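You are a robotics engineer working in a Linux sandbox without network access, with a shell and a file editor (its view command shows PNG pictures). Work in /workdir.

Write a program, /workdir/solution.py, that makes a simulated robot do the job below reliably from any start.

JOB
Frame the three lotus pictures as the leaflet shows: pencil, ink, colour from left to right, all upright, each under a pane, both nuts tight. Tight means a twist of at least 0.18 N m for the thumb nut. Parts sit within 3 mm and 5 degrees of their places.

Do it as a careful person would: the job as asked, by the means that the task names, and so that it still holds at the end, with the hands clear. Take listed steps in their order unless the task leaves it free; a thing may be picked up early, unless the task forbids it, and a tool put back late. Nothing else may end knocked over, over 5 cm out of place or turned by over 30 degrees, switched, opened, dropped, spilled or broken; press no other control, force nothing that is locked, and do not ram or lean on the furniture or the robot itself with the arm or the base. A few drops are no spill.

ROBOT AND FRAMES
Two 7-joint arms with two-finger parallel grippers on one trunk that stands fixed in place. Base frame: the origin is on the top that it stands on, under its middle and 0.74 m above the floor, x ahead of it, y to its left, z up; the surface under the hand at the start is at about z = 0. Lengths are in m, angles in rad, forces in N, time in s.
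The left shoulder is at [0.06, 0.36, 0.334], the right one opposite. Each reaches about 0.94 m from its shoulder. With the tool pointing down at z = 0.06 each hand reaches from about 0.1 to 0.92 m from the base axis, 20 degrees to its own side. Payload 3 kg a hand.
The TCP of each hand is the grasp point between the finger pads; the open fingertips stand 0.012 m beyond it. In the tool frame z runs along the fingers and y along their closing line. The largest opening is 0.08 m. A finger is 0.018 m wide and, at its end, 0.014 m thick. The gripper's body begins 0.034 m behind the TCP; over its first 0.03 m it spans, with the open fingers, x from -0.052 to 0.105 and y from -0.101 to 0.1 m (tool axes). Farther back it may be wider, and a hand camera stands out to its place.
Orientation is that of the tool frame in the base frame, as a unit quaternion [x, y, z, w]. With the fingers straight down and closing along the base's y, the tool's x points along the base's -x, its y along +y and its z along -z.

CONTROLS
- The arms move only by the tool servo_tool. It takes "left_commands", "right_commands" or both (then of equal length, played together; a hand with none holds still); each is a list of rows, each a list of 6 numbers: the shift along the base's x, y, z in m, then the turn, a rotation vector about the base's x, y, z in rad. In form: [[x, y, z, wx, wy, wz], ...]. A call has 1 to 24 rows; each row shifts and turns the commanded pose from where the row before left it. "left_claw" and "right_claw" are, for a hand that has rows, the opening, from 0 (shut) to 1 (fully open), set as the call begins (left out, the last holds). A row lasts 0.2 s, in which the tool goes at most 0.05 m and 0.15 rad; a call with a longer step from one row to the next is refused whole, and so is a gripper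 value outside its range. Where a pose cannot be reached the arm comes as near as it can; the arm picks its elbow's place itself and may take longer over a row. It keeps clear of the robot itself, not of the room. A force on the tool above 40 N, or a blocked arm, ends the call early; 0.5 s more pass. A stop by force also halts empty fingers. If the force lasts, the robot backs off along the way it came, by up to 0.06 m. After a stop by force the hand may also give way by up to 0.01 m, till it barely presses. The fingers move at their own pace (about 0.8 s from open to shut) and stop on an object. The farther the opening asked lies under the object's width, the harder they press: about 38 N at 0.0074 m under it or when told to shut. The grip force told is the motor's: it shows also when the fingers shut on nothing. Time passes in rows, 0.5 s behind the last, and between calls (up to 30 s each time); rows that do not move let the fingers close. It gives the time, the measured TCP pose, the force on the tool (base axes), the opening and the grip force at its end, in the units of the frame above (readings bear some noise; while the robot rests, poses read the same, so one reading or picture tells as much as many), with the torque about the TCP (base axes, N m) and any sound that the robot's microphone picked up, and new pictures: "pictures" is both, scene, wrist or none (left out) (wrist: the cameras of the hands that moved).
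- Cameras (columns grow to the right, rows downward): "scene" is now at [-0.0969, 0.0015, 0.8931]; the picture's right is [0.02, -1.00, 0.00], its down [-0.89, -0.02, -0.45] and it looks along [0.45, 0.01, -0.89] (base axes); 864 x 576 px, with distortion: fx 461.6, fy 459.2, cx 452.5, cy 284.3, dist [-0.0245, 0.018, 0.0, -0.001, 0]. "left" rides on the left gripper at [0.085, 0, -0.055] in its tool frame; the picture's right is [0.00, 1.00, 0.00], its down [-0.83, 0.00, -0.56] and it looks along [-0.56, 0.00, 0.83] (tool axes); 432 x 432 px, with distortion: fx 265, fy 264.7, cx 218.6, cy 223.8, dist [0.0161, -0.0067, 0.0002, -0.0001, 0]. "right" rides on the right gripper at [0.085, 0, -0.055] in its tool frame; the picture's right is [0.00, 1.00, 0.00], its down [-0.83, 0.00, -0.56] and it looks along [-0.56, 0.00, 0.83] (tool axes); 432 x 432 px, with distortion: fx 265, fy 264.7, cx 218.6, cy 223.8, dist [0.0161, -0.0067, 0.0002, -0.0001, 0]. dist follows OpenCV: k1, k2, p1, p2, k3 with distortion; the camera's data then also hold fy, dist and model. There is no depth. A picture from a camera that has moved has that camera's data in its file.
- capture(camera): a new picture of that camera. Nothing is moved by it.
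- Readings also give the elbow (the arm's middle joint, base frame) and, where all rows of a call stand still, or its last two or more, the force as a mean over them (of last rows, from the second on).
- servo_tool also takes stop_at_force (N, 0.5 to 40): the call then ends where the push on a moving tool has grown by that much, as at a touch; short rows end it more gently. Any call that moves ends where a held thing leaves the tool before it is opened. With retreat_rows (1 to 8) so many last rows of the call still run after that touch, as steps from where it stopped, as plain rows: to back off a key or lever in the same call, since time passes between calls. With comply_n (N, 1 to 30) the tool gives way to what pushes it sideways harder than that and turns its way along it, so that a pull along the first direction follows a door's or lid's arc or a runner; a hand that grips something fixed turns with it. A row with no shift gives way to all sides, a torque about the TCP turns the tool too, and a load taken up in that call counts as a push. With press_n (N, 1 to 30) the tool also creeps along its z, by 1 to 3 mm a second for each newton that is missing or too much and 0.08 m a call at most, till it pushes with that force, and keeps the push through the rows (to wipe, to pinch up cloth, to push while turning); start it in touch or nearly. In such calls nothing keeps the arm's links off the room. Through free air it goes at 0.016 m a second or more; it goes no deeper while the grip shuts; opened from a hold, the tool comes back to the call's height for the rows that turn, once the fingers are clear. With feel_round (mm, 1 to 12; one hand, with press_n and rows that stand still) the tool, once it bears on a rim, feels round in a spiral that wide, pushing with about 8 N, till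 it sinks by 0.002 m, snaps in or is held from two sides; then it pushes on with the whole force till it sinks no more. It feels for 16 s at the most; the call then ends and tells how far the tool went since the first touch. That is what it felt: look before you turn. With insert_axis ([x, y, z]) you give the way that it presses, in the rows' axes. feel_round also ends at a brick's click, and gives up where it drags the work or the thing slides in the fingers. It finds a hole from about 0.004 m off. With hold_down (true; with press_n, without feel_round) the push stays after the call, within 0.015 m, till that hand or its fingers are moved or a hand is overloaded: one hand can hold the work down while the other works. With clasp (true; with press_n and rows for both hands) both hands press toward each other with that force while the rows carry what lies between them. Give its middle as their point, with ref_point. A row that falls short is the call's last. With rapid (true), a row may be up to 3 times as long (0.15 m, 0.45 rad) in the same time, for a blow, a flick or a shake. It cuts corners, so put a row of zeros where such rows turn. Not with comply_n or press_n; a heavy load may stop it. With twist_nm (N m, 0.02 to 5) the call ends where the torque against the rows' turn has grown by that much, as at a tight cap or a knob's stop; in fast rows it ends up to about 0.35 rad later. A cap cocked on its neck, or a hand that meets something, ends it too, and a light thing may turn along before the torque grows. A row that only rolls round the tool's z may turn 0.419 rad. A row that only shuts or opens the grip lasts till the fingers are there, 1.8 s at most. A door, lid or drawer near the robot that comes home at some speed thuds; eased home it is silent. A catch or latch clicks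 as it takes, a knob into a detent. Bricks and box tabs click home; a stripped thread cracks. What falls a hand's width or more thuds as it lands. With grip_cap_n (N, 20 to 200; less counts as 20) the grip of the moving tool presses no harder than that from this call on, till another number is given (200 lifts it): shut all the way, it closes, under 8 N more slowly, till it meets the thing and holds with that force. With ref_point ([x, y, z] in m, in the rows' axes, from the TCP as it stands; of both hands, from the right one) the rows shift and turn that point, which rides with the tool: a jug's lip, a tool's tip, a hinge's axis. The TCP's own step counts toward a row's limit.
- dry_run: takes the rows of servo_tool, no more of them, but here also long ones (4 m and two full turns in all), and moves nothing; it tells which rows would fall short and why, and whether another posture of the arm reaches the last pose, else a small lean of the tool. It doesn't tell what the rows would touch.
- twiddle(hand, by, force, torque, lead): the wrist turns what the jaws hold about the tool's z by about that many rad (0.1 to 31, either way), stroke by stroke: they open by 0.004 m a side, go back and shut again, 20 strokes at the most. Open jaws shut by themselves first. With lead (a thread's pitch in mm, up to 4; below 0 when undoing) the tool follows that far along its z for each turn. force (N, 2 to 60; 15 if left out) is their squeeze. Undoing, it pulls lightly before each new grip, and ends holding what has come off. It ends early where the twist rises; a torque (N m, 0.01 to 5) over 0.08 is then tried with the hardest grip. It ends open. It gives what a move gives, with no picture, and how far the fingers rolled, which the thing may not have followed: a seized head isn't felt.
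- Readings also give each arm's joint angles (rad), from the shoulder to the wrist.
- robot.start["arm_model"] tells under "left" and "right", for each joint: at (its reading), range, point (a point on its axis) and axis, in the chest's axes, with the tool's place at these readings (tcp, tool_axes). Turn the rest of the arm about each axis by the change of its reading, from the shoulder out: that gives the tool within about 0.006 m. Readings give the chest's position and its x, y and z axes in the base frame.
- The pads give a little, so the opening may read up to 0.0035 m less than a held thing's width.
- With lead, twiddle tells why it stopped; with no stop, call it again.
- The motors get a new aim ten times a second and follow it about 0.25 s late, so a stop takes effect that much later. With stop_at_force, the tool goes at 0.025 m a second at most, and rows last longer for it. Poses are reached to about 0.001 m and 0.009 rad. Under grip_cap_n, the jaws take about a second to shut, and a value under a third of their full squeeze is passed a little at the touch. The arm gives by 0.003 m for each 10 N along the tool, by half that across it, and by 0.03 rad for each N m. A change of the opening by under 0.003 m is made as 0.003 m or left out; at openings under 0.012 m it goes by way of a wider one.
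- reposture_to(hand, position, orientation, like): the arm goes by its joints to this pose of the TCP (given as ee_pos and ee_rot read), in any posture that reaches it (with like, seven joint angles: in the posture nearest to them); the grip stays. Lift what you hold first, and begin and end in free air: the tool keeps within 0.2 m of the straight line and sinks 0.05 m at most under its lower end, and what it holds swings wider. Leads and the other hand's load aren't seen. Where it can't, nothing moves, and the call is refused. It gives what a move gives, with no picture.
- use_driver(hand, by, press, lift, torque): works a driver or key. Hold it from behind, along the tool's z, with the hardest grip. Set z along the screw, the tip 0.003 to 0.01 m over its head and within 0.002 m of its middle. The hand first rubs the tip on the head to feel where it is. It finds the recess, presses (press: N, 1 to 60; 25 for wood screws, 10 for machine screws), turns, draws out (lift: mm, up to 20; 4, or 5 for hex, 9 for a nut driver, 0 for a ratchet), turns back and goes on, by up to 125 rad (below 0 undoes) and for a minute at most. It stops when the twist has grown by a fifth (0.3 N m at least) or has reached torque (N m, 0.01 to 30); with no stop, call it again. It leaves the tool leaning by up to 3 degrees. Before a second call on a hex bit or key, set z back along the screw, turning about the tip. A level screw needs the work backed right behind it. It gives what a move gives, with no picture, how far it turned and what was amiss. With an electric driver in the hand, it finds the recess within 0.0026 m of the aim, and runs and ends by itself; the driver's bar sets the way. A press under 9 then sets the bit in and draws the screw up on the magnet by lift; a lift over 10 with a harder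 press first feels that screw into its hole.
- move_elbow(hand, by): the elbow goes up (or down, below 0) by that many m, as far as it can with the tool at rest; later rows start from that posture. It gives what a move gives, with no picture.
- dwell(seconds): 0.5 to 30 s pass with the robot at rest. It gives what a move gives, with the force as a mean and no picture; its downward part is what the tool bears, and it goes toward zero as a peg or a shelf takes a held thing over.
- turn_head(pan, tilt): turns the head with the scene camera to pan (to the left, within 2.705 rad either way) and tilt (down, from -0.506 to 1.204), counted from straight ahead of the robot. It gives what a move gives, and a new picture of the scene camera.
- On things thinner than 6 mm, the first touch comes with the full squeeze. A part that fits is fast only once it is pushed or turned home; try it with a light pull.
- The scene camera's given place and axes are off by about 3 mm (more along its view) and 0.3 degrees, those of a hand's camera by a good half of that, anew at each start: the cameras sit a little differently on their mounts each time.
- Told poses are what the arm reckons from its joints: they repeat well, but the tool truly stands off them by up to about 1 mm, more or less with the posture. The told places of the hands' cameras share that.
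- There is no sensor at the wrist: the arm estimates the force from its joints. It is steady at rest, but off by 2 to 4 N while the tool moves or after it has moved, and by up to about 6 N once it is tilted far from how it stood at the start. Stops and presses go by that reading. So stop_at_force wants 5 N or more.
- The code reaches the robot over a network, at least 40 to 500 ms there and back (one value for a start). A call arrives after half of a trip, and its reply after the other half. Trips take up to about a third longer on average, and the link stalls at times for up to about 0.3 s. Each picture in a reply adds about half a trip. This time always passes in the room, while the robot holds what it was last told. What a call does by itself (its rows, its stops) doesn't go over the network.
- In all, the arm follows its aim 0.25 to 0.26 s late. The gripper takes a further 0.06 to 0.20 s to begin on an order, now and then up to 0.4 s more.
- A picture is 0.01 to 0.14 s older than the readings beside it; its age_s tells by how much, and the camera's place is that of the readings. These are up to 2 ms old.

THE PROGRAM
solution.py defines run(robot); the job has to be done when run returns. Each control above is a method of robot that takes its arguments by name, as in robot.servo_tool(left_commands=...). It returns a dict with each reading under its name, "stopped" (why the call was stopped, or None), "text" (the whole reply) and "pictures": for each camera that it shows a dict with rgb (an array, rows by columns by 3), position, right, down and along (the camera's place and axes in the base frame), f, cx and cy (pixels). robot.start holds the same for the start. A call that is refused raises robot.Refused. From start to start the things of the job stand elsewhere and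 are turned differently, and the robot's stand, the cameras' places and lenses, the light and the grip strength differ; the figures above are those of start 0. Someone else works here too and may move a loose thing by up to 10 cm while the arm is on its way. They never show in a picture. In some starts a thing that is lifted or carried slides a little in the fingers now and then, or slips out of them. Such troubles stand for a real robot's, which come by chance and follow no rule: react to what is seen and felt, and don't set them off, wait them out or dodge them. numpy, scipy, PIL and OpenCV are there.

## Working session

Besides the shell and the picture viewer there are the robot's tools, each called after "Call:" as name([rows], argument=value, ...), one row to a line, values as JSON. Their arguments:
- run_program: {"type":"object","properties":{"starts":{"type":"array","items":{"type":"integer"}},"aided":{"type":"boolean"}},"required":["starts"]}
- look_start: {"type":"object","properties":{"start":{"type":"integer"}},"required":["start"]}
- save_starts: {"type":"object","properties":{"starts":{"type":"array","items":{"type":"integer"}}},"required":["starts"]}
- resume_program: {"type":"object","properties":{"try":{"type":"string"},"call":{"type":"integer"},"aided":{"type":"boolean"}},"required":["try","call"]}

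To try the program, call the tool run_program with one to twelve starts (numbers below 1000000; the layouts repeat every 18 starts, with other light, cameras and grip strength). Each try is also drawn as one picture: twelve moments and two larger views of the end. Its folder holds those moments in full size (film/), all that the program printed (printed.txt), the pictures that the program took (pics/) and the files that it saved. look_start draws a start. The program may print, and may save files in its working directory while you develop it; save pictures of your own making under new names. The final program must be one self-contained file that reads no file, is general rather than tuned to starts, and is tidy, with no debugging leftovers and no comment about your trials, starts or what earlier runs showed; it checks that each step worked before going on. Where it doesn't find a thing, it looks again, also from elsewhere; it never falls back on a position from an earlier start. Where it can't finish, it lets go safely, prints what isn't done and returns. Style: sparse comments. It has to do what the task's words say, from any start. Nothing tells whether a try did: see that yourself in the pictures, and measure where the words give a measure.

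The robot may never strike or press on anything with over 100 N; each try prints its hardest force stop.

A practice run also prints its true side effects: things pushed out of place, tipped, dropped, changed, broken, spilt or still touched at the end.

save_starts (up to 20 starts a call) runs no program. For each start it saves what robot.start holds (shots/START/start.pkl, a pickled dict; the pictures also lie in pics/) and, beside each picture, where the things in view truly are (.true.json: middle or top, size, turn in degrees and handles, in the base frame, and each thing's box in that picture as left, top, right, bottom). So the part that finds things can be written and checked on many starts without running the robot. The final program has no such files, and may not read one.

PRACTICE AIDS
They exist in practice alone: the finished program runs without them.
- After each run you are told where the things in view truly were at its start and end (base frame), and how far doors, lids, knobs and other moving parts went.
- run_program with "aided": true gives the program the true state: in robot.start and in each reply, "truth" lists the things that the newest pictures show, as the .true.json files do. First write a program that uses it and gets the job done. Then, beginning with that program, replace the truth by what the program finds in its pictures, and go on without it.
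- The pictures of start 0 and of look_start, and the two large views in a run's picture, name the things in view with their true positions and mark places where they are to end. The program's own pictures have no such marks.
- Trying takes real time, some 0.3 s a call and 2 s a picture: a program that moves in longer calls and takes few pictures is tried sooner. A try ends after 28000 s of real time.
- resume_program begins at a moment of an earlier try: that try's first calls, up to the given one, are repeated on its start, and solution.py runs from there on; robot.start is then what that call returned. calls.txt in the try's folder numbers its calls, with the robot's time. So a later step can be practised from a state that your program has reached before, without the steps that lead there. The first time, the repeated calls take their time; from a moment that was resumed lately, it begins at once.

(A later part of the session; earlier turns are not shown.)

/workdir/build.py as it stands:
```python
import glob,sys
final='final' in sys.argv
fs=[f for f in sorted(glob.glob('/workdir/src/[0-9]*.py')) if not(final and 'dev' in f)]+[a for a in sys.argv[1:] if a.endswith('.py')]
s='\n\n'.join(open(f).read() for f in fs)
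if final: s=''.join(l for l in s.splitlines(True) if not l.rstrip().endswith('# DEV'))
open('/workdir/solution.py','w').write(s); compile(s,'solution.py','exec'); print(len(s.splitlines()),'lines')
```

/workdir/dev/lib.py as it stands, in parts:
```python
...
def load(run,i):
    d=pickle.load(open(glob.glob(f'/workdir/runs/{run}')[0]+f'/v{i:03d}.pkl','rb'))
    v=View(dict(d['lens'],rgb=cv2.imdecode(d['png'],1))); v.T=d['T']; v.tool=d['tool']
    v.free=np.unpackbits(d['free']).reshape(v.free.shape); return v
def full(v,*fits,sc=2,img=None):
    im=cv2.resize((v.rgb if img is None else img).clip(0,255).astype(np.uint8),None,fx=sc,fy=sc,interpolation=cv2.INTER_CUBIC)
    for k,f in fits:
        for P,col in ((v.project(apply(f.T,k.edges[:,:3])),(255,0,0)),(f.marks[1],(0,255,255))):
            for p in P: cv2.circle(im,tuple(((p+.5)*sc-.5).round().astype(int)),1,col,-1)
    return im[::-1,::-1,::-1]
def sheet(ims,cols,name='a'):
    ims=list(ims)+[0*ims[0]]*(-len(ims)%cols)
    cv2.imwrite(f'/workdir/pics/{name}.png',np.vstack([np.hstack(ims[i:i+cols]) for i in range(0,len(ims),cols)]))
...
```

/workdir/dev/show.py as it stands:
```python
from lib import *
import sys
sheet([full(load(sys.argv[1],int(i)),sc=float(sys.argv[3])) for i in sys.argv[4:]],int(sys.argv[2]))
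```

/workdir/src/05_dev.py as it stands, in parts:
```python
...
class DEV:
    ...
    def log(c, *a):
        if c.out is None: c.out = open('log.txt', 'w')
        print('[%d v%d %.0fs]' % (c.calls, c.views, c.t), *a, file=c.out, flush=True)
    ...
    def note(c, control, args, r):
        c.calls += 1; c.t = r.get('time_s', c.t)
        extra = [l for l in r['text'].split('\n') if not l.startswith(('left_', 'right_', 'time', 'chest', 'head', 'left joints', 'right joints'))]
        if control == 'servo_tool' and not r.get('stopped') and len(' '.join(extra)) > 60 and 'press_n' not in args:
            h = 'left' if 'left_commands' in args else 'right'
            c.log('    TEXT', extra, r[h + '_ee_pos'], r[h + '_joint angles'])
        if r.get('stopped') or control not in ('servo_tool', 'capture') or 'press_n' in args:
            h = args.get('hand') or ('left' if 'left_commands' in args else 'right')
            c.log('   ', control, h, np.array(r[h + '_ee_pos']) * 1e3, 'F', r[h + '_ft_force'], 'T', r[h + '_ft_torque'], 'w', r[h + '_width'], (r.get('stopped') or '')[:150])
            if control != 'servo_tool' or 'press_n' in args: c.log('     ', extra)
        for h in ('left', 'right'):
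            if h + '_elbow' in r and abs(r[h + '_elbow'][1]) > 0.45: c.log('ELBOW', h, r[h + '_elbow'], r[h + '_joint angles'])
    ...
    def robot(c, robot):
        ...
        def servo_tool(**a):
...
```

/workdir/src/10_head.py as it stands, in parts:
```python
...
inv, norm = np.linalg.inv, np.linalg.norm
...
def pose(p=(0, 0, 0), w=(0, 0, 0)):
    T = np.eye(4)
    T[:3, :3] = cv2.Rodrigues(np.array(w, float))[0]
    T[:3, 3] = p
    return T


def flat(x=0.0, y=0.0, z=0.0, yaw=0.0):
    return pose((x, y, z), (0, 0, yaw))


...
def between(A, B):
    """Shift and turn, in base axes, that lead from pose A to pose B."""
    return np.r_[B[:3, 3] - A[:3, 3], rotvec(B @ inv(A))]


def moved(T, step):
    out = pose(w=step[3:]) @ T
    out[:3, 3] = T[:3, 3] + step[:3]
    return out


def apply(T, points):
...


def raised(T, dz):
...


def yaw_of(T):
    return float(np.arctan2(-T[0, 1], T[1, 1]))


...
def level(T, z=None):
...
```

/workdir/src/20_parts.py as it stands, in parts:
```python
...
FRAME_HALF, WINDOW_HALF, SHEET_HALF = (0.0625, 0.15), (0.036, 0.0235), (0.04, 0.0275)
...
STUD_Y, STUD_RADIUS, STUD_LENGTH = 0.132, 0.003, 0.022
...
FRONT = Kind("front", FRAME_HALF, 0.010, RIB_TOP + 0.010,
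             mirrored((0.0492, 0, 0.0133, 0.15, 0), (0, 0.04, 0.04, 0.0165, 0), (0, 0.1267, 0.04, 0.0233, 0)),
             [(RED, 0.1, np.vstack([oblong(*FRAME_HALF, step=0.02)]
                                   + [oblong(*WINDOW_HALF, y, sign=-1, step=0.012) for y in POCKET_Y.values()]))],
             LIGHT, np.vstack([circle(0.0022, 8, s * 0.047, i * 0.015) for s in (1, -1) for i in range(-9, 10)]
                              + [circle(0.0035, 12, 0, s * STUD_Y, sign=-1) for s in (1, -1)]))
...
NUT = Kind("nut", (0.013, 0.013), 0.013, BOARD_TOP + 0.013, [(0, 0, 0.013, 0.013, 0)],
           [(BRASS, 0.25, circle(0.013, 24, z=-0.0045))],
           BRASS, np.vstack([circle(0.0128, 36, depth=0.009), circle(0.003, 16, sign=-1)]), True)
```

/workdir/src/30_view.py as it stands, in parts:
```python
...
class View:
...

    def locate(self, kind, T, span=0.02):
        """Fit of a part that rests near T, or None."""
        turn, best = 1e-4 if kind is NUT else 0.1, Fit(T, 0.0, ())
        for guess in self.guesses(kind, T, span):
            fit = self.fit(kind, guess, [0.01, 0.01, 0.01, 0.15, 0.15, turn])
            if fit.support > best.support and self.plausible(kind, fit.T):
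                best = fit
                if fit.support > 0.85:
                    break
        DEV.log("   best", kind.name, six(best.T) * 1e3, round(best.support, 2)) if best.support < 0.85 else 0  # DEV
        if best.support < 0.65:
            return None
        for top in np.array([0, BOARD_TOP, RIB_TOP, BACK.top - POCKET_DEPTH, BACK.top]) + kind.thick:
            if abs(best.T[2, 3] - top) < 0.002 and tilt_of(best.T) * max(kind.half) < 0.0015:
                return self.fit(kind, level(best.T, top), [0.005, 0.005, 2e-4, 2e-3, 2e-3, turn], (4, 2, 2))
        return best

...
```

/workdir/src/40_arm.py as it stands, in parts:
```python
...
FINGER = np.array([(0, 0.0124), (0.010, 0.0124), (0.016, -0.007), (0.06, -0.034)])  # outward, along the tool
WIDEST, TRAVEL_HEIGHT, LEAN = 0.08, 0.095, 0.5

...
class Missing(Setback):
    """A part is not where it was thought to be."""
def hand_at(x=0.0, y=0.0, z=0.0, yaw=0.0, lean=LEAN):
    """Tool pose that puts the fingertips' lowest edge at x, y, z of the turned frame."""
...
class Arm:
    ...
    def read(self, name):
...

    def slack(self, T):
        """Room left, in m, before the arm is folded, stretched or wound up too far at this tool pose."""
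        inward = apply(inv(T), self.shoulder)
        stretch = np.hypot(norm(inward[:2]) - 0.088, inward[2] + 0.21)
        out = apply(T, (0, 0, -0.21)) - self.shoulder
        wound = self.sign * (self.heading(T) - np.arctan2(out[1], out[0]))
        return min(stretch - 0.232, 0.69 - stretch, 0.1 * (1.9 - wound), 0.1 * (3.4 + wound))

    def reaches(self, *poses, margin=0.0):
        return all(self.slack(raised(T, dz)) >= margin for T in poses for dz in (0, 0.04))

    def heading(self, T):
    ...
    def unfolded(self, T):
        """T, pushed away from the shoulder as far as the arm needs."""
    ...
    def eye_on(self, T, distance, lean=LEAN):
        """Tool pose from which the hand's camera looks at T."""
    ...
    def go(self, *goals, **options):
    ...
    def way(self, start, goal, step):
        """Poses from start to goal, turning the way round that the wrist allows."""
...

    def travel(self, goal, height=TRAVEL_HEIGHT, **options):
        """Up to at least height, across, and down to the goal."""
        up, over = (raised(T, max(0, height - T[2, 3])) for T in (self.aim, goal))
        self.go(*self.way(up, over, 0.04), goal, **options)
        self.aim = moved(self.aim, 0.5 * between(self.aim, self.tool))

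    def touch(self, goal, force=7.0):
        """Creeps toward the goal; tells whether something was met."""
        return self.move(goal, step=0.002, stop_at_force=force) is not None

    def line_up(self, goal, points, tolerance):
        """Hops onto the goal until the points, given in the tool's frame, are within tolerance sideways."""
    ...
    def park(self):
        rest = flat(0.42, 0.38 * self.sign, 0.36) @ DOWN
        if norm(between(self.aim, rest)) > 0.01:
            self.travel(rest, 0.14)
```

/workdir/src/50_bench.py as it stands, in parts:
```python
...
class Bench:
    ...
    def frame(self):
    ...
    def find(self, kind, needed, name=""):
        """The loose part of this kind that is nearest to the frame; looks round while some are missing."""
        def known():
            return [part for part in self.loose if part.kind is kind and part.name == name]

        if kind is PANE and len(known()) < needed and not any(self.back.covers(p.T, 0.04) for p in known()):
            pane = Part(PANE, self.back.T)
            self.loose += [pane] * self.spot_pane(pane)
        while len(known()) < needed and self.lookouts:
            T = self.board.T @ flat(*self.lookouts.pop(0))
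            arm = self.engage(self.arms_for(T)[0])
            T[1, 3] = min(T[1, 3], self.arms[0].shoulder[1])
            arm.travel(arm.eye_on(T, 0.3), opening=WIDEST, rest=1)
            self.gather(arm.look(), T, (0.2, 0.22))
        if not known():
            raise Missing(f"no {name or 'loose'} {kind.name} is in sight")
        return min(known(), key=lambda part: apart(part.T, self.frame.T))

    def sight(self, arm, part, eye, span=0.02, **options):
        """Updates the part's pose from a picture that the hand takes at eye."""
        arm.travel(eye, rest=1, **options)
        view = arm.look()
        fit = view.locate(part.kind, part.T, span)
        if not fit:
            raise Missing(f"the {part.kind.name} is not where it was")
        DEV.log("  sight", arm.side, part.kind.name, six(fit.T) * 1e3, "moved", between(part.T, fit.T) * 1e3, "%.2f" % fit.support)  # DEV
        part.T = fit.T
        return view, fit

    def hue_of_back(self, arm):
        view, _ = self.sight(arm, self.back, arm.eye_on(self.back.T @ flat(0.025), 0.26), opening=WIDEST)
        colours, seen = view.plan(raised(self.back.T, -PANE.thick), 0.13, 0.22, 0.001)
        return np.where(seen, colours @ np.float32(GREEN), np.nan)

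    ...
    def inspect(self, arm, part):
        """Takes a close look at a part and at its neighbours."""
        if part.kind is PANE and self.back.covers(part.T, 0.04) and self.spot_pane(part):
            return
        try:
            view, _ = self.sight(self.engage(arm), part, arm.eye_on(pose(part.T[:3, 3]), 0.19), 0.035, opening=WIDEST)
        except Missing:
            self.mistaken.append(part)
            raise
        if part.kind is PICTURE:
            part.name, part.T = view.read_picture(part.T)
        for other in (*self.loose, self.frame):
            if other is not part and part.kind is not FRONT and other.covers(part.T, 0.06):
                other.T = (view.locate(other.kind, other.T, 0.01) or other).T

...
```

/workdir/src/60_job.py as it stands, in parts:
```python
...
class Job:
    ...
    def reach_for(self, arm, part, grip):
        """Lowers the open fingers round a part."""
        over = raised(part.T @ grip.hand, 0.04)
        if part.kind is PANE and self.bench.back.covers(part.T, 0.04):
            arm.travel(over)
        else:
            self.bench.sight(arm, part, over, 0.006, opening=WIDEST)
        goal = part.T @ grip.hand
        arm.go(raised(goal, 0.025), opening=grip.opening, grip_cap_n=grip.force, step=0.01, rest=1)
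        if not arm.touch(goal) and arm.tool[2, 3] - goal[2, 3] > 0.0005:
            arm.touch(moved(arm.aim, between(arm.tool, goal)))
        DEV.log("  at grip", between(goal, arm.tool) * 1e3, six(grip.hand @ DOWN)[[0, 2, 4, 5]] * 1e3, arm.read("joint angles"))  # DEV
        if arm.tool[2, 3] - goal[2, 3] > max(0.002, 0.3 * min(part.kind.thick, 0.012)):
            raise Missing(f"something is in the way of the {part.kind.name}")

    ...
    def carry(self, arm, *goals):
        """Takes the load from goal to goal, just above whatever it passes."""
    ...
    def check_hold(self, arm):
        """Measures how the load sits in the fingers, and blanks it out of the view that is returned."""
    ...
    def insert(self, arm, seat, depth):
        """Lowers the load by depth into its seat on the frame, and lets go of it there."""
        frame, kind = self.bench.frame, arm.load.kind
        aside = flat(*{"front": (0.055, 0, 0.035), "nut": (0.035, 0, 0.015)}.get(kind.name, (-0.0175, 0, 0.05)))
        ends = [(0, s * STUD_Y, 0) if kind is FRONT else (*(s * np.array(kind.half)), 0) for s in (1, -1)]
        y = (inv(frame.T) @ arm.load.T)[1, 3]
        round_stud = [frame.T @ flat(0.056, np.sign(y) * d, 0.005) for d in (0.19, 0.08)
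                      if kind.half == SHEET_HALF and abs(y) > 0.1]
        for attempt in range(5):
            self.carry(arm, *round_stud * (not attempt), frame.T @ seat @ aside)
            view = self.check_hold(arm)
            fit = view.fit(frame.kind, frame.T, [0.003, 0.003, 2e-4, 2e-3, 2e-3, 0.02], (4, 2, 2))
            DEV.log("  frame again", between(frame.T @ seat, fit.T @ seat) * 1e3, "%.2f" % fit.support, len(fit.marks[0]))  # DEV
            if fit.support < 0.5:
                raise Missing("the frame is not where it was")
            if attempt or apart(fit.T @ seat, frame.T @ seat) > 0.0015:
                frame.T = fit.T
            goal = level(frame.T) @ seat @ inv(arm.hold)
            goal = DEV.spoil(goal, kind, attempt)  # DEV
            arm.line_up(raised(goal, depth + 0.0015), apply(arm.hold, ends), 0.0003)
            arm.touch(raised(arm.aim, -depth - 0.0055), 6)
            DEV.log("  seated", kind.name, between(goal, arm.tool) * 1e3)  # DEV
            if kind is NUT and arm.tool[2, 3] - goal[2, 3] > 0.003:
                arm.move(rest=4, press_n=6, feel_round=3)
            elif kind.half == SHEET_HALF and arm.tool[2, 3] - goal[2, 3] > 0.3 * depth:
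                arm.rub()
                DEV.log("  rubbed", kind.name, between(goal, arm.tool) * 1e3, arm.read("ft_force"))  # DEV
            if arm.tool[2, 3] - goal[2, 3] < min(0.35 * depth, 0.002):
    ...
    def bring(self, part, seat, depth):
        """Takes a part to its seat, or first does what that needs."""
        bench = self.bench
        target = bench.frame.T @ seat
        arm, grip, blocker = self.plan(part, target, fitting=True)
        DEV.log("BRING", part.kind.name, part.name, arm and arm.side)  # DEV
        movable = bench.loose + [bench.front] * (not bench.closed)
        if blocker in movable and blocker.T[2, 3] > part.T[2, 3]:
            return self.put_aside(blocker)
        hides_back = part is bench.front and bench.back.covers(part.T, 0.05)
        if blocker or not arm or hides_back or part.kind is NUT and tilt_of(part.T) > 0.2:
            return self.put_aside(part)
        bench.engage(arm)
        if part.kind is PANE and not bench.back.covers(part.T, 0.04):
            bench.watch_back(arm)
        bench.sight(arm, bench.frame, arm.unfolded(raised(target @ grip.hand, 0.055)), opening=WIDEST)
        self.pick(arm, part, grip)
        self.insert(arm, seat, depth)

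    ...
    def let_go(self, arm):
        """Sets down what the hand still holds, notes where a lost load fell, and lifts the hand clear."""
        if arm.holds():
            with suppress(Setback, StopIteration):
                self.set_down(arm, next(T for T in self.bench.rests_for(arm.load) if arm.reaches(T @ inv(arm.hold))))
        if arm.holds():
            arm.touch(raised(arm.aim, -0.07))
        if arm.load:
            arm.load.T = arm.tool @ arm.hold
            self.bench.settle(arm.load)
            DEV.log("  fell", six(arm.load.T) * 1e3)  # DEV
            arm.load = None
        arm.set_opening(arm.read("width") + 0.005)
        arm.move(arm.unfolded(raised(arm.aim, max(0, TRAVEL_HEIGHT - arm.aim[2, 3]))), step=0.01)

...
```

Call:
run_program(starts=[2,6])

```text
start 2: the program ran to its end; ended at 415 s after 261 calls; force stops 0; side effects: pressed on wallx+ with the arm or base; picture: runs/013_start2/film.png
truly, at the start (base frame, m): frame back middle [0.258, 0.035, 0.029], turned -91.0 degrees; pencil picture middle [0.392, 0.247, 0.017], turned -91.0 degrees; acrylic pane middle [0.384, -0.183, 0.017], turned -91.0 degrees; ink picture middle [0.264, 0.355, 0.017], turned -91.0 degrees; acrylic pane middle [0.252, -0.285, 0.017], turned -91.0 degrees; colour picture middle [0.262, 0.25, 0.017], turned -91.0 degrees; acrylic pane middle [0.254, -0.18, 0.017], turned -91.0 degrees; frame front middle [0.423, 0.031, 0.02], turned -91.0 degrees; thumb nut middle [0.348, 0.38, 0.015], turned 79.0 degrees; thumb nut middle [0.37, -0.327, 0.015], turned 20.0 degrees; framing leaflet middle [0.623, -0.037, 0.133], turned -90.0 degrees; framing board middle [0.343, 0.033, 0.008], turned -91.0 degrees
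truly, at the end (base frame, m): frame back middle [0.259, 0.041, 0.029], turned -91.0 degrees; pencil picture middle [0.26, 0.122, 0.022], turned -91.0 degrees; acrylic pane middle [0.384, -0.183, 0.017], turned -91.0 degrees; ink picture middle [0.259, 0.04, 0.022], turned -91.0 degrees; acrylic pane middle [0.252, -0.285, 0.017], turned -91.0 degrees; colour picture middle [0.257, -0.039, 0.022], turned -91.0 degrees; acrylic pane middle [0.261, 0.121, 0.026], turned -91.0 degrees; frame front middle [0.423, 0.031, 0.02], turned -91.0 degrees; thumb nut middle [0.348, 0.38, 0.015], turned 79.0 degrees; thumb nut middle [0.37, -0.327, 0.015], turned 20.0 degrees; framing board middle [0.343, 0.033, 0.008], turned -91.0 degrees
Setback: the picture is not seen in the hand
Setback: the left hand did not arrive (stopped in row 10 (left hand): the arm was blocked (forearm on something outside); the commanded pose is now the measured one)
Setback: the left hand did not arrive (stopped in row 3 (left hand): the arm was blocked (forearm on something outside); the commanded pose is now the measured one)
Setback: the left hand did not arrive (stopped in row 3 (left hand): the arm was blocked (forearm on something outside); the commanded pose is now the measured one)
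Setback: the left hand did not arrive (stopped in row 3 (left hand): the arm was blocked (forearm on something outside); the commanded pose is now the measured one)
Setback: the left hand did not arrive (stopped in row 3 (left hand): the arm was blocked (forearm on something outside); the commanded pose is now the measured one)
Setback: the left hand did not arrive (stopped in row 4 (left hand): the arm was blocked (forearm on something outside); the commanded pose is now the measured one)
Setback: the left hand did not arrive (stopped in row 4 (left hand): the arm was blocked (forearm on something outside); the commanded pose is now the measured one)
Setback: the left hand did not arrive (stopped in row 4 (left hand): the arm was blocked; the commanded pose is now the measured one)
Setback: the pane is not where it was
Setback: the left hand did not arrive (stopped in row 11 (left hand): the arm was blocked; the commanded pose is now the measured one)
Setback: the pane is not where it was
Setback: the left hand did not arrive (stopped in row 10 (left hand): the arm was blocked (forearm on something outside); the commanded pose is now the measured one)
Setback: the left hand did not arrive (stopped in row 4 (left hand): the arm was blocked; the commanded pose is now the measured one)
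Setback: the left hand did not arrive (stopped in row 6 (left hand): the arm was blocked (forearm on something outside); the commanded pose is now the measured one)
Setback: the left hand did not arrive (stopped in row 10 (left hand): the arm was blocked (forearm on something outside); the commanded pose is now the measured one)
Not done: pane, pane, pane, frame front, thumb nut, thumb nut

start 6: the program ran to its end; ended at 826 s after 428 calls; force stops 0; side effects: none; picture: runs/013_start6/film.png
truly, at the start (base frame, m): frame back middle [0.27, -0.07, 0.029], turned -90.0 degrees; pencil picture middle [0.4, 0.145, 0.017], turned -90.0 degrees; acrylic pane middle [0.4, -0.285, 0.017], turned -90.0 degrees; ink picture middle [0.27, 0.25, 0.017], turned -90.0 degrees; acrylic pane middle [0.27, -0.39, 0.017], turned -90.0 degrees; colour picture middle [0.27, 0.145, 0.017], turned -90.0 degrees; acrylic pane middle [0.27, -0.285, 0.017], turned -90.0 degrees; frame front middle [0.435, -0.07, 0.02], turned -90.0 degrees; thumb nut middle [0.313, 0.337, 0.011], turned 26.0 degrees; thumb nut middle [0.408, -0.36, 0.015], turned 71.0 degrees; framing leaflet middle [0.625, -0.07, 0.133], turned -90.0 degrees; framing board middle [0.355, -0.07, 0.008], turned -90.0 degrees
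truly, at the end (base frame, m): frame back middle [0.27, -0.066, 0.029], turned -90.0 degrees; pencil picture middle [0.271, 0.014, 0.022], turned -90.0 degrees; acrylic pane middle [0.4, -0.285, 0.017], turned -90.0 degrees; ink picture middle [0.271, -0.067, 0.022], turned -90.0 degrees; acrylic pane middle [0.27, -0.39, 0.017], turned -90.0 degrees; colour picture middle [0.271, 0.143, 0.017], turned -90.0 degrees; acrylic pane middle [0.27, -0.285, 0.017], turned -90.0 degrees; frame front middle [0.435, -0.07, 0.02], turned -90.0 degrees; thumb nut middle [0.313, 0.337, 0.011], turned 26.0 degrees; thumb nut middle [0.408, -0.36, 0.015], turned 71.0 degrees
Setback: the frame is not where it was
Setback: the frame is not where it was
Setback: the frame is not where it was
Setback: the frame is not where it was
Setback: the frame is not where it was
Setback: the frame is not where it was
Setback: the frame is not where it was
Setback: the frame is not where it was
Setback: the frame is not where it was
Setback: the frame is not where it was
Setback: the frame is not where it was
Setback: the frame is not where it was
Setback: the frame is not where it was
Setback: the frame is not where it was
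Setback: the frame is not where it was
Setback: the frame is not where it was
Not done: colour picture, pane, pane, pane, frame front, thumb nut, thumb nut
```

```bash
cd /workdir && grep -v "hop\|ELBOW" runs/013_start2/log.txt | grep -n -m1 -B6 "not seen" | cut -c1-170; grep -v "hop\|ELBOW" runs/013_start2/log.txt | sed -n '/BRING pane/,/SETBACK/p' | cut -c1-190 | head -30; grep -m4 ELBOW runs/013_start2/log.txt;  grep -v hop runs/013_start6/log.txt | grep -m1 -B16 SETBACK | cut -c1-170
```

```text
28-[32 v14 61s] BRING picture pencil left
29-[34 v15 63s]   sight left back [257.65  34.79  26.99  -0.09   0.04 -21.07] moved [ 0.05 -0.14 -0.01 -0.87 -2.27 -0.55] 1.00
30-[36 v16 66s]   sight left picture [391.89 247.17  19.08   0.04  -0.27 -20.59] moved [ 0.11 -0.05  0.02  0.04 -0.2   0.12] 1.00
31-[39 v16 71s]   at grip [ 0.29 -0.23 -0.28 -0.17 -4.92  4.1 ] [ -2.78  10.6  500.     0.  ] [-0.45, 0.454, 0.649, 2.525, -0.253, 0.759, 0.429]
32-[40 v16 73s]   shut 0.054 22.3
33-[43 v17 78s]   hold [ 0.16 -0.3  -0.18  1.9   3.05 -1.72] ['0.56', '0.50'] 21
34:[43 v17 78s] SETBACK the picture is not seen in the hand
[183 v37 286s] BRING pane  right
[184 v37 289s]     TEXT ['hardest press of base, trunk or arm so far: 97 N', 'stops so far: 9'] [0.3041, 0.0391, 0.1959] [0.356, 0.152, 0.541, 2.267, 0.356, 1.086, 0.7]
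[185 v38 289s]   sight right back [257.76  39.21  27.03   0.04  -0.11 -22.23] moved [ 1.76 -0.79  0.03  0.04 -0.11  2.39] 1.00
[186 v38 291s]     TEXT ['hardest press of base, trunk or arm so far: 97 N', 'stops so far: 9'] [0.2555, 0.1202, 0.0934] [0.536, 0.492, 0.539, 2.162, 0.264, 0.81, 0.871]
[187 v39 291s]   sight right back [258.11  39.12  27.     0.17  -0.46 -20.48] moved [ 0.35 -0.1  -0.03  0.13 -0.35  1.75] 1.00
[188 v39 294s]     TEXT ['hardest press of base, trunk or arm so far: 97 N', 'stops so far: 9'] [0.2508, -0.1806, 0.0698] [0.171, 0.045, 0.457, 2.866, 0.447, 0.689, 0.248]
[189 v40 294s]   sight right pane [ 253.46 -180.3    17.82    0.1     0.3   -18.63] moved [ 0.09  0.07 -0.06  0.14  0.22  2.5 ] 1.00
[190 v40 295s]     TEXT ['hardest press of base, trunk or arm so far: 97 N', 'stops so far: 9'] [0.2505, -0.1809, 0.0547] [0.173, 0.115, 0.45, 2.857, 0.422, 0.63, 0.25]
[191 v40 299s]     TEXT ['hardest press of base, trunk or arm so far: 97 N', 'stops so far: 9'] [0.2505, -0.1799, 0.0299] [0.183, 0.227, 0.429, 2.836, 0.391, 0.538, 0.258]
[191 v40 299s]   at grip [-0.18  0.35  0.48  1.23 -3.08 -0.3 ] [ -2.78  11.6  500.     0.  ] [0.183, 0.227, 0.429, 2.836, 0.391, 0.538, 0.258]
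[192 v40 300s]     TEXT ['hardest press of base, trunk or arm so far: 97 N', 'stops so far: 9'] [0.2506, -0.1804, 0.0299] [0.182, 0.23, 0.426, 2.833, 0.387, 0.546, 0.258]
[192 v40 300s]   shut 0.0539 21.9
[193 v40 301s]     TEXT ['hardest press of base, trunk or arm so far: 97 N', 'stops so far: 9'] [0.2505, -0.1801, 0.0396] [0.178, 0.187, 0.436, 2.841, 0.4, 0.583, 0.257]
[194 v40 307s]     TEXT ['hardest press of base, trunk or arm so far: 97 N', 'stops so far: 9'] [0.239, 0.1196, 0.0895] [0.548, 0.49, 0.552, 2.189, 0.278, 0.789, 0.871]
[195 v41 307s]   hold [-0.19 -0.08  0.54  2.1   1.17 -1.18] ['1.00', '1.00'] 28
[195 v41 307s]   frame again [ 0.81 -0.38 -0.01  0.01 -0.02 -4.55] 0.83 16
[196 v41 308s]     TEXT ['hardest press of base, trunk or arm so far: 97 N', 'stops so far: 9'] [0.2563, 0.1194, 0.0493] [0.565, 0.602, 0.503, 2.136, 0.234, 0.742, 0.85]
[197 v41 310s]     TEXT ['hardest press of base, trunk or arm so far: 97 N', 'stops so far: 9'] [0.2564, 0.119, 0.0434] [0.569, 0.614, 0.497, 2.135, 0.23, 0.731, 0.848]
[198 v41 311s]     TEXT ['hardest press of base, trunk or arm so far: 97 N', 'stops so far: 9'] [0.2575, 0.1193, 0.0488] [0.565, 0.602, 0.501, 2.135, 0.234, 0.742, 0.848]
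[199 v41 312s]     TEXT ['hardest press of base, trunk or arm so far: 97 N', 'stops so far: 9'] [0.2575, 0.1193, 0.0429] [0.571, 0.618, 0.496, 2.131, 0.229, 0.733, 0.848]
[200 v41 313s]     TEXT ['hardest press of base, trunk or arm so far: 97 N', 'stops so far: 9'] [0.2574, 0.1193, 0.0493] [0.565, 0.602, 0.499, 2.135, 0.234, 0.742, 0.85]
[201 v41 315s]     TEXT ['hardest press of base, trunk or arm so far: 97 N', 'stops so far: 9'] [0.2566, 0.1185, 0.0434] [0.572, 0.609, 0.494, 2.142, 0.232, 0.717, 0.855]
[202 v41 316s]     TEXT ['hardest press of base, trunk or arm so far: 97 N', 'stops so far: 9'] [0.2576, 0.1194, 0.0484] [0.572, 0.606, 0.494, 2.128, 0.227, 0.75, 0.859]
[203 v41 317s]     TEXT ['hardest press of base, trunk or arm so far: 97 N', 'stops so far: 9'] [0.257, 0.1195, 0.0429] [0.578, 0.618, 0.49, 2.126, 0.225, 0.742, 0.857]
[204 v41 319s]     servo_tool right [257.6 119.4  39.2] F [0.8, -0.8, 1.5] T [0.05, 0.13, 0.16] w 0.054 stopped in row 4 (right hand): the force on the tool changed by as much as was asked; 
[204 v41 319s]   seated pane [ 0.54  0.3   0.67 -7.44  3.46  3.15]
[205 v41 320s]     TEXT ['hardest press of base, trunk or arm so far: 97 N', 'stops so far: 9'] [0.2576, 0.1194, 0.0391] [0.579, 0.628, 0.487, 2.122, 0.222, 0.735, 0.855]
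[206 v41 321s]     TEXT ['hardest press of base, trunk or arm so far: 97 N', 'stops so far: 9'] [0.2573, 0.1199, 0.0513] [0.572, 0.599, 0.496, 2.129, 0.23, 0.756, 0.859]
[207 v41 323s]     TEXT ['hardest press of base, trunk or arm so far: 97 N', 'stops so far: 9'] [0.3053, 0.0376, 0.1957] [0.363, 0.148, 0.531, 2.271, 0.363, 1.086, 0.695]
[208 v42 323s]   sight right back [257.84  40.98  27.1    0.57  -0.06 -22.69] moved [-0.27  1.86  0.1   0.4   0.4  -2.22] 1.00
[82 v25 140s] ELBOW left [0.1939, 0.4542, 0.6171] [-0.995, 0.319, 0.845, 2.873, -0.466, 0.724, 0.333]
[83 v25 141s] ELBOW left [0.1939, 0.4542, 0.6171] [-0.995, 0.321, 0.843, 2.871, -0.466, 0.724, 0.333]
[98 v27 165s] ELBOW left [0.1379, 0.4862, 0.6252] [-1.59, 0.461, 1.784, 2.843, -0.363, 0.946, 0.623]
[125 v32 207s] ELBOW left [0.101, 0.5431, 0.602] [-1.714, 0.73, 2.194, 2.646, -0.478, 1.21, 0.887]
[17 v7 35s] calibrate right [ -0.93  -1.12  -2.63  -2.09   0.05  -0.04 269.92 -70.05  27.     0.62   0.9    1.06] res 0.27
[20 v8 42s]   sight left back [272.2  -69.21  27.53   0.14  -0.48   2.09] moved [ 2.28  0.84  0.52 -0.48 -1.39  1.03] 0.96
[22 v9 45s]   sight left back [271.37 -70.95  27.62   0.51  -0.28   2.67] moved [-0.83 -1.74  0.1   0.37  0.2   0.58] 0.90
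[24 v10 48s]   sight left back [270.07 -71.11  27.8   -0.41   2.16   0.09] moved [-1.3  -0.15  0.17 -0.93  2.44 -2.58] 0.73
[26 v11 52s]   sight left back [272.23 -70.97  27.38  -2.05  -1.54  -2.22] moved [ 2.16  0.13 -0.42 -1.64 -3.7  -2.31] 0.56
[28 v12 55s]   sight left back [271.39 -69.31  27.71  -1.3   -2.65  -2.52] moved [-0.84  1.66  0.33  0.75 -1.1  -0.3 ] 0.84
[30 v13 58s]   sight left back [272.07 -69.21  27.66   0.46  -0.38   3.11] moved [ 0.68  0.1  -0.05  1.76  2.27  5.63] 1.00
[30 v13 58s] calibrate left [ -0.49  -1.32   1.15   1.93   0.22   0.59 270.39 -69.85  26.99   2.18  -0.28   1.46] res 0.33
[32 v14 60s]   sight left picture [400.21 145.65  19.1    0.02  -0.01   1.61] moved [ 0.29 -0.3   0.1   0.02 -0.01  1.61] 1.00
[32 v14 60s] BRING picture pencil left
[34 v15 63s]   sight left back [270.28 -69.68  27.09   1.15  -0.58   0.3 ] moved [-0.11  0.17  0.1  -1.03 -0.3  -1.16] 1.00
[36 v16 65s]   sight left picture [400.04 145.74  19.06   0.1    0.31   1.51] moved [-0.17  0.09 -0.04  0.08  0.32 -0.09] 1.00
[39 v16 71s]   at grip [-0.06  0.07 -0.37  2.33  0.81 -0.07] [ -2.78  10.6  500.     0.  ] [0.478, 0.428, 0.016, 2.377, 0.309, 0.81, 0.229]
[40 v16 72s]   shut 0.0541 18.4
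[43 v17 78s]   hold [-0.5   0.26  0.17 -0.98  0.64 -1.88] ['1.00', '1.00'] 19
[43 v17 78s]   frame again [-0.17  0.08 -0.    0.    0.07  0.81] 0.33 9
[43 v17 78s] SETBACK the frame is not where it was
```

```bash
cd /workdir && grep -v "hop" runs/013_start2/log.txt | sed -n '/^\[7[5-9] /,/^\[127 /p' | grep -v "TEXT\|off\|hold\|again" | cut -c1-165 | head -34; cd dev; python show.py 013_start2 3 1.3 17 && cp ../pics/a.png ../pics/b.png && cat > t1.py <<'E'
from lib import *
sheet([full(v,sc=1.4,img=v.rgb*(0.6+0.4*v.free[...,None])) for v in (load('013_start2',17),load('013_start6',17),load('013_start2',41))],3)
E
python t1.py
```

```text
[76 v23 129s]   sight left picture [263.87 355.03  19.02  -0.     0.04 -20.31] moved [-3.51  0.85  0.02 -0.    0.04 -1.74] 1.00
[76 v23 129s] BRING picture ink left
[78 v24 132s]   sight left back [258.26  39.26  26.97   1.01   0.19 -24.18] moved [ 0.24 -0.24  0.02  1.43  0.07  0.26] 1.00
[80 v25 135s]   sight left picture [264.05 354.63  19.16   0.03  -0.27 -20.8 ] moved [ 0.17 -0.4   0.14  0.03 -0.31 -0.49] 1.00
[82 v25 140s] ELBOW left [0.1939, 0.4542, 0.6171] [-0.995, 0.319, 0.845, 2.873, -0.466, 0.724, 0.333]
[82 v25 140s]   at grip [-0.08  0.54  0.44 -5.38 -2.97  3.61] [ -1.26  10.7  600.     0.  ] [-0.995, 0.319, 0.845, 2.873, -0.466, 0.724, 0.333]
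[83 v25 141s] ELBOW left [0.1939, 0.4542, 0.6171] [-0.995, 0.321, 0.843, 2.871, -0.466, 0.724, 0.333]
[83 v25 141s]   shut 0.0539 21.8
[93 v26 158s]     servo_tool left [257.4  38.7  35.2] F [0.3, 0.1, 0.8] T [-0.05, -0.1, 0.11] w 0.054 stopped in row 7 (left hand): the force on the tool changed by 
[93 v26 158s]   seated picture [ 0.37 -0.74 -0.07  2.74 -0.43  0.32]
[97 v27 162s]   sight left picture [258.43  38.87  23.96   0.     0.02 -24.64] moved [-0.21  0.31  0.07 -2.74  0.45 -0.78] 1.00
[97 v27 162s] LAID ink picture
[98 v27 165s] ELBOW left [0.1379, 0.4862, 0.6252] [-1.59, 0.461, 1.784, 2.843, -0.363, 0.946, 0.623]
[99 v28 165s]   sight left picture [261.76 249.81  19.11   0.01  -0.07 -19.86] moved [-1.69 -0.43  0.11  0.01 -0.07 -1.29] 1.00
[99 v28 165s] BRING picture colour left
[101 v29 168s]   sight left back [258.5   39.53  26.97   0.23   0.08 -26.35] moved [ 0.37 -0.01  0.08 -0.32 -0.16 -2.31] 1.00
[103 v30 171s]   sight left picture [262.02 249.74  18.97  -0.02   0.17 -21.13] moved [ 0.26 -0.07 -0.14 -0.03  0.24 -1.27] 1.00
[105 v30 176s]   at grip [ 0.15  0.2  -0.17  3.78 -2.98  3.64] [ -2.78  10.6  500.     0.  ] [-0.792, 0.382, 0.963, 2.896, -0.415, 0.569, 0.611]
[106 v30 178s]   shut 0.054 21.9
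[120 v31 199s]     servo_tool left [254.4 -40.5  35.3] F [0.2, 0.8, 0.9] T [-0.06, -0.13, 0.12] w 0.054 stopped in row 7 (left hand): the force on the tool changed b
[120 v31 199s]   seated picture [ 0.53 -0.15  0.76 -2.81 -1.86  4.61]
[124 v32 203s]   sight left picture [256.8  -40.51  23.95   0.01   0.02 -22.32] moved [-0.14  0.11 -0.79  2.81  1.89 -0.58] 1.00
[124 v32 203s] LAID colour picture
[125 v32 207s]     servo_tool left [361.1 197.7 264.3] F [0.8, -1.1, -0.7] T [0.02, 0.07, 0.11] w 0.08 stopped in row 10 (left hand): the arm was blocked (forearm on
[125 v32 207s] ELBOW left [0.101, 0.5431, 0.602] [-1.714, 0.73, 2.194, 2.646, -0.478, 1.21, 0.887]
[125 v32 207s] SETBACK the left hand did not arrive (stopped in row 10 (left hand): the arm was blocked (forearm on something outside); the commanded pose is now the
[126 v32 208s] ELBOW left [0.101, 0.5431, 0.602] [-1.714, 0.73, 2.194, 2.646, -0.48, 1.21, 0.887]
```

View /workdir/pics/a.png

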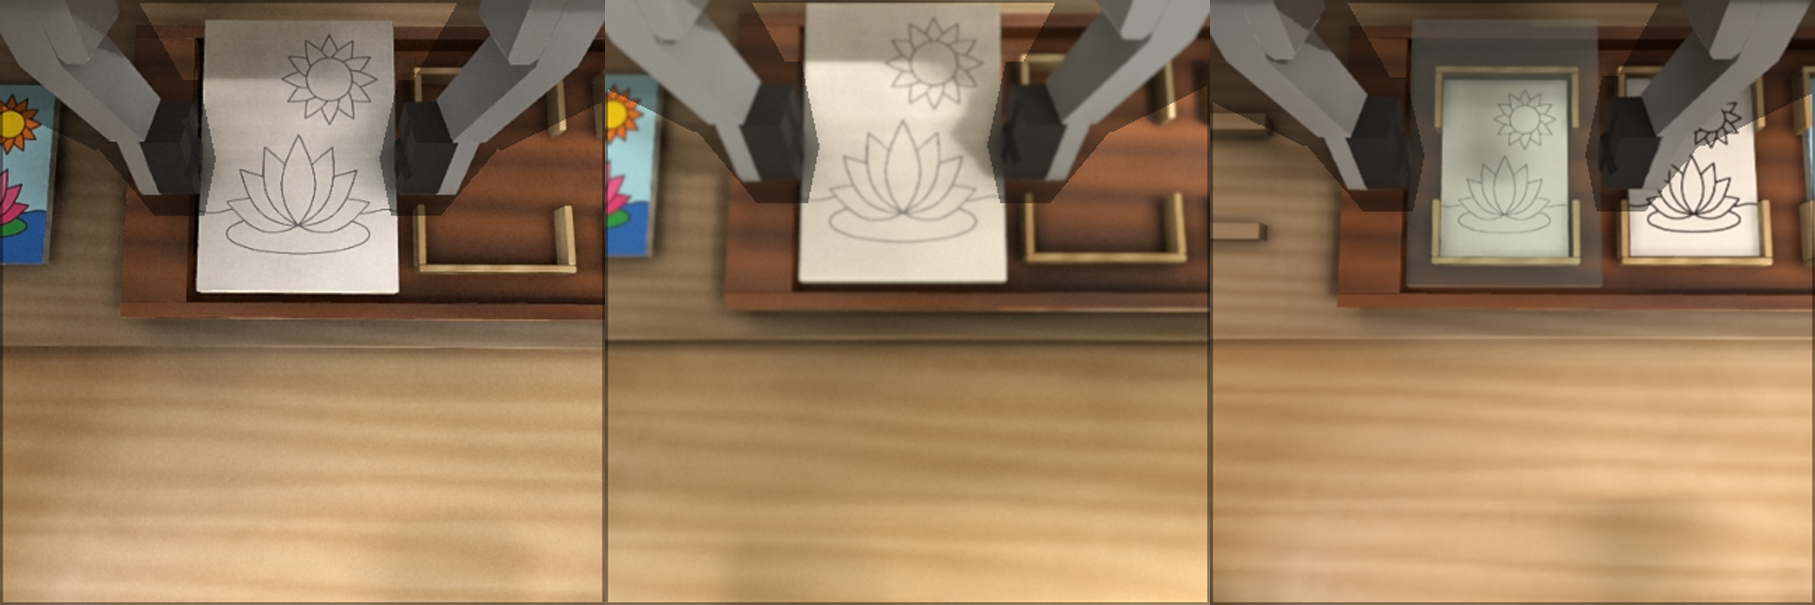

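```bash
cd /workdir && cat > dev/x_elbow.py <<'E'
def run(robot):
    robot.start.update(robot.servo_tool(left_commands=[[0]*6], right_commands=[[0]*6], pictures='both'))
    job=Job(robot); arm=job.arms[0]
    def show(t): print(t, arm.read('elbow'), arm.read('joint angles'), np.array(arm.read('ee_pos'))*1e3, round(arm.slack(arm.tool),3), job.link.readings['time_s'])
    show('start')
    for by in (0.1,0.02):
        try:
            r=job.link('move_elbow',hand='left',by=by); show('up'); print([l for l in r['text'].split('\n') if not l.startswith(('left','right','chest','head','time'))])
        except Setback as e: print(e)
    for k in range(2):
      for y in (0.04,0.25,0.35):
        arm.travel(arm.eye_on(flat(0.26,y,0.019),0.19)); show('eye %.2f'%y)
    arm.travel(flat(0.264,0.355,0.04)@hand_at(lean=0.6)); show('grip')
    try: job.link('move_elbow',hand='left',by=0.1); show('up')
    except Setback as e: print(e)
E
python build.py dev/x_elbow.py; sed -n '96,100p' runs/013_start2/calls.txt | cut -c1-100
```

```text
1204 lines
96 162.3 s servo_tool
97 162.4 s capture
98 165.0 s servo_tool
99 165.1 s capture
100 168.1 s servo_tool
```

Call:
resume_program(try="013_start2", call=98)

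```text
start 2: the program ran to its end; ended at 184 s after 11 calls; force stops 0; side effects: none; picture: runs/014_start2/film.png
truly, at the start (base frame, m): frame back middle [0.258, 0.035, 0.029], turned -91.0 degrees; pencil picture middle [0.392, 0.247, 0.017], turned -91.0 degrees; acrylic pane middle [0.384, -0.183, 0.017], turned -91.0 degrees; ink picture middle [0.264, 0.355, 0.017], turned -91.0 degrees; acrylic pane middle [0.252, -0.285, 0.017], turned -91.0 degrees; colour picture middle [0.262, 0.25, 0.017], turned -91.0 degrees; acrylic pane middle [0.254, -0.18, 0.017], turned -91.0 degrees; frame front middle [0.423, 0.031, 0.02], turned -91.0 degrees; thumb nut middle [0.348, 0.38, 0.015], turned 79.0 degrees; thumb nut middle [0.37, -0.327, 0.015], turned 20.0 degrees; framing leaflet middle [0.623, -0.037, 0.133], turned -90.0 degrees; framing board middle [0.343, 0.033, 0.008], turned -91.0 degrees
truly, at the end (base frame, m): frame back middle [0.259, 0.039, 0.029], turned -91.0 degrees; pencil picture middle [0.26, 0.12, 0.022], turned -91.0 degrees; acrylic pane middle [0.384, -0.183, 0.017], turned -91.0 degrees; ink picture middle [0.259, 0.039, 0.022], turned -91.0 degrees; acrylic pane middle [0.252, -0.285, 0.017], turned -91.0 degrees; colour picture middle [0.262, 0.25, 0.017], turned -91.0 degrees; acrylic pane middle [0.254, -0.18, 0.017], turned -91.0 degrees; frame front middle [0.423, 0.031, 0.02], turned -91.0 degrees; thumb nut middle [0.348, 0.38, 0.015], turned 79.0 degrees; thumb nut middle [0.37, -0.327, 0.015], turned 20.0 degrees; framing board middle [0.343, 0.033, 0.008], turned -91.0 degrees
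start [0.1379, 0.4859, 0.625] [-1.588, 0.459, 1.782, 2.841, -0.361, 0.946, 0.623] [292.9 249.8 119.8] 0.041 165.8
up [0.1178, 0.412, 0.651] [-1.854, 0.243, 2.131, 2.855, -0.056, 0.897, 0.386] [292.8 249.9 119.7] 0.041 167.4
[]
up [0.1081, 0.3809, 0.656] [-2.145, 0.175, 2.459, 2.854, 0.07, 0.897, 0.29] [292.9 249.9 119.8] 0.041 168.7
[]
eye 0.04 [0.1181, 0.2421, 0.6331] [-1.607, -0.185, 2.442, 2.487, 0.592, 0.969, 0.367] [289.7  39.5 119.5] 0.113 171.0
eye 0.25 [0.115, 0.406, 0.6529] [-1.906, 0.232, 2.196, 2.866, -0.028, 0.888, 0.368] [289.2 249.2 118.8] 0.038 173.2
eye 0.35 [0.0801, 0.4551, 0.646] [-2.187, 0.34, 2.107, 2.904, -0.34, 0.965, 0.295] [289.8 350.2 119.4] 0.021 174.8
eye 0.04 [0.1149, 0.2381, 0.6321] [-1.557, -0.197, 2.391, 2.484, 0.604, 0.977, 0.36] [289.8  39.2 119.3] 0.113 177.4
eye 0.25 [0.116, 0.4079, 0.652] [-1.888, 0.236, 2.175, 2.862, -0.04, 0.892, 0.379] [289.9 249.5 119.1] 0.039 179.7
eye 0.35 [0.081, 0.455, 0.6458] [-2.18, 0.339, 2.103, 2.904, -0.342, 0.965, 0.3] [289.9 349.2 119. ] 0.022 181.3
grip [0.1629, 0.298, 0.637] [-1.96, -0.183, 2.079, 2.897, 0.286, 0.784, -0.194] [264.6 355.   55.6] 0.024 182.7
up [0.163, 0.2979, 0.6382] [-1.962, -0.182, 2.079, 2.899, 0.284, 0.78, -0.192] [264.3 355.4  55.4] 0.024 183.6
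```

```bash
cd /workdir && cat > dev/ed.py <<'E'
def sub(f,a,b):
    f='/workdir/src/'+{'dev':'05_dev','head':'10_head','parts':'20_parts','view':'30_view','arm':'40_arm','bench':'50_bench','job':'60_job'}[f]+'.py'
    s=open(f).read()
    if isinstance(a,tuple):
        assert s.count(a[0])==1,(f,a,s.count(a[0])); i=s.index(a[0]); j=s.index(a[1],i) if a[1] else len(s); s=s[:i]+b+s[j:]
    else:
        assert s.count(a)==1,(f,a,s.count(a)); s=s.replace(a,b)
    open(f,'w').write(s)
E
cd dev && python - <<'E'
from ed import sub
sub('arm',('    def slack(','    def reaches'),'''    def posture(self, T):
        """Rough joint angles for a tool pose, with the elbow on top."""
        out = apply(T, (0, 0, -0.21)) - self.shoulder
        inward = -self.sign * float(np.arctan2(out[1], out[0]))
        return [inward, 0.3, 0.0, 2.5, 0.0, 0.8, inward + self.sign * self.heading(T)]

    def slack(self, T):
        """Room left, in m, before the arm is folded, stretched or wound up too far at this tool pose."""
        shoulder, wound = apply(inv(T), self.shoulder), self.posture(T)[6]
        stretch = np.hypot(norm(shoulder[:2]) - 0.088, shoulder[2] + 0.21)
        return min(stretch - 0.232, 0.69 - stretch, 0.1 * (1.9 - wound), 0.1 * (3.4 + wound))

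''')
sub('arm',('    def travel(','    def touch'),'''    def travel(self, goal, opening=WIDEST):
        """Takes the empty hand up, across and down. High goals are reached by the joints, so that the elbow
        does not wander outward."""
        if goal[2, 3] > SWING_HEIGHT:
            self.go(self.unfolded(at_least(self.aim, SWING_HEIGHT)))
            with suppress(Setback):
                self.link("reposture_to", hand=self.side, position=goal[:3, 3].tolist(), like=self.posture(goal),
                          orientation=Rotation.from_matrix(goal[:3, :3]).as_quat().tolist())
            self.aim = self.tool
        elif self.aim[2, 3] < TRAVEL_HEIGHT - 0.02:
            self.go(self.unfolded(at_least(self.aim, TRAVEL_HEIGHT)))
        across = self.way(at_least(self.aim, TRAVEL_HEIGHT), at_least(goal, TRAVEL_HEIGHT), 0.04)
        self.go(*across, goal, opening=opening, rest=1)
        self.aim = moved(self.aim, 0.5 * between(self.aim, self.tool))

''')
sub('arm','WIDEST, TRAVEL_HEIGHT, LEAN = 0.08, 0.095, 0.5','WIDEST, LEAN = 0.08, 0.5\nTRAVEL_HEIGHT, SWING_HEIGHT = 0.095, 0.115')
sub('arm','self.travel(rest, 0.14)','self.travel(rest)')
sub('head','def yaw_of(T):','''def at_least(T, height):
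    return raised(T, max(0, height - T[2, 3]))


def yaw_of(T):''')
sub('bench','arm.travel(arm.eye_on(T, 0.3), opening=WIDEST, rest=1)','arm.travel(arm.eye_on(T, 0.3))')
sub('bench','span=0.02, **options):','span=0.02):')
sub('bench','arm.travel(eye, rest=1, **options)','arm.travel(eye)')
sub('bench','flat(0.025), 0.26), opening=WIDEST)','flat(0.04), 0.26))')
sub('bench','0.13, 0.22, 0.001)','0.15, 0.22, 0.001)')
sub('bench','0.19), 0.035, opening=WIDEST)','0.19), 0.035)')
sub('job','0.006, opening=WIDEST)','0.006)')
sub('job','''        bench.sight(arm, bench.frame, arm.unfolded(raised(target @ grip.hand, 0.055)), opening=WIDEST)
''','')
sub('job','raised(arm.aim, max(0, TRAVEL_HEIGHT - arm.aim[2, 3]))','at_least(arm.aim, TRAVEL_HEIGHT)')
sub('job',('        aside = flat(*{','            goal = DEV.spoil'),'''        aside = flat(0.035 if kind is NUT else 0.093)
        ends = [(0, s * STUD_Y, 0) if kind is FRONT else (*(s * np.array(kind.half)), 0) for s in (1, -1)]
        x, y, _ = apply(inv(frame.T), arm.load.T[:3, 3])
        round_stud = [frame.T @ flat(0.06, np.sign(y) * 0.19)] * int(kind.half == SHEET_HALF and x < 0.06 and abs(y) > 0.1)
        for attempt in range(5):
            self.carry(arm, *round_stud * (not attempt), level(frame.T) @ seat @ aside)
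            fit = self.check_hold(arm).locate(frame.kind, frame.T, 0.01)
            if not fit:
                raise Missing("the frame is not where it was")
            DEV.log("  frame again", between(frame.T @ seat, fit.T @ seat) * 1e3, "%.2f" % fit.support, len(fit.marks[0]))  # DEV
            frame.T = fit.T
            goal = frame.T @ seat @ inv(arm.hold)
''')
sub('job','''            arm.line_up(''','''            self.carry(arm, raised(goal @ arm.hold, depth + 0.0075))
            arm.line_up(''')
sub('dev',"len(' '.join(extra)) > 60","len(' '.join(e for e in extra if 'so far' not in e)) > 30")
sub('dev',"if control != 'servo_tool' or 'press_n' in args: c.log('     ', extra)","if extra and (control != 'servo_tool' or 'press_n' in args): c.log('     ', extra)")
sub('dev',"'T', r[h + '_ft_torque'],","np.round(r[h + ('_joint angles' if control == 'reposture_to' else '_ft_torque')], 2),")
import re
for f in ('50_bench','60_job'):
    p=f'/workdir/src/{f}.py'; s=open(p).read(); open(p,'w').write(re.sub(r'(covers\((p|part)\.T), 0\.04\)',r'\1, 0.05)',s))
E
cd .. && python build.py
```

```text
1202 lines
```

Call:
run_program(starts=[2])

```text
start 2: the program ran to its end; ended at 2333 s after 1488 calls; force stops 7, the hardest at 40 N; side effects: none; picture: runs/015_start2/film.png
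truly, at the start (base frame, m): frame back middle [0.258, 0.035, 0.029], turned -91.0 degrees; pencil picture middle [0.392, 0.247, 0.017], turned -91.0 degrees; acrylic pane middle [0.384, -0.183, 0.017], turned -91.0 degrees; ink picture middle [0.264, 0.355, 0.017], turned -91.0 degrees; acrylic pane middle [0.252, -0.285, 0.017], turned -91.0 degrees; colour picture middle [0.262, 0.25, 0.017], turned -91.0 degrees; acrylic pane middle [0.254, -0.18, 0.017], turned -91.0 degrees; frame front middle [0.423, 0.031, 0.02], turned -91.0 degrees; thumb nut middle [0.348, 0.38, 0.015], turned 79.0 degrees; thumb nut middle [0.37, -0.327, 0.015], turned 20.0 degrees; framing leaflet middle [0.623, -0.037, 0.133], turned -90.0 degrees; framing board middle [0.343, 0.033, 0.008], turned -91.0 degrees
truly, at the end (base frame, m): frame back middle [0.249, 0.035, 0.029], turned -89.0 degrees; pencil picture middle [0.248, 0.116, 0.022], turned -89.0 degrees; acrylic pane middle [0.388, -0.182, 0.017], turned -91.0 degrees; ink picture middle [0.248, 0.036, 0.022], turned -89.0 degrees; acrylic pane middle [0.252, -0.285, 0.017], turned -91.0 degrees; colour picture middle [0.25, -0.044, 0.022], turned -89.0 degrees; acrylic pane middle [0.248, 0.114, 0.026], turned -89.0 degrees; frame front middle [0.423, 0.032, 0.02], turned -91.0 degrees; thumb nut middle [0.348, 0.381, 0.015], turned 79.0 degrees; thumb nut middle [0.37, -0.326, 0.015], turned 20.0 degrees
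Setback: the pane is not where it was
Setback: the pane does not go in
Setback: the pane does not go in
Setback: the pane does not go in
Setback: the pane does not go in
Setback: the pane does not go in
Setback: the pane does not go in
Setback: the pane does not go in
Setback: the pane does not go in
Setback: the pane does not go in
Setback: the pane does not go in
Setback: the pane does not go in
Setback: the pane does not go in
Setback: the pane does not go in
Setback: the pane does not go in
Setback: the pane does not go in
Not done: pane, pane, pane, frame front, thumb nut, thumb nut
```

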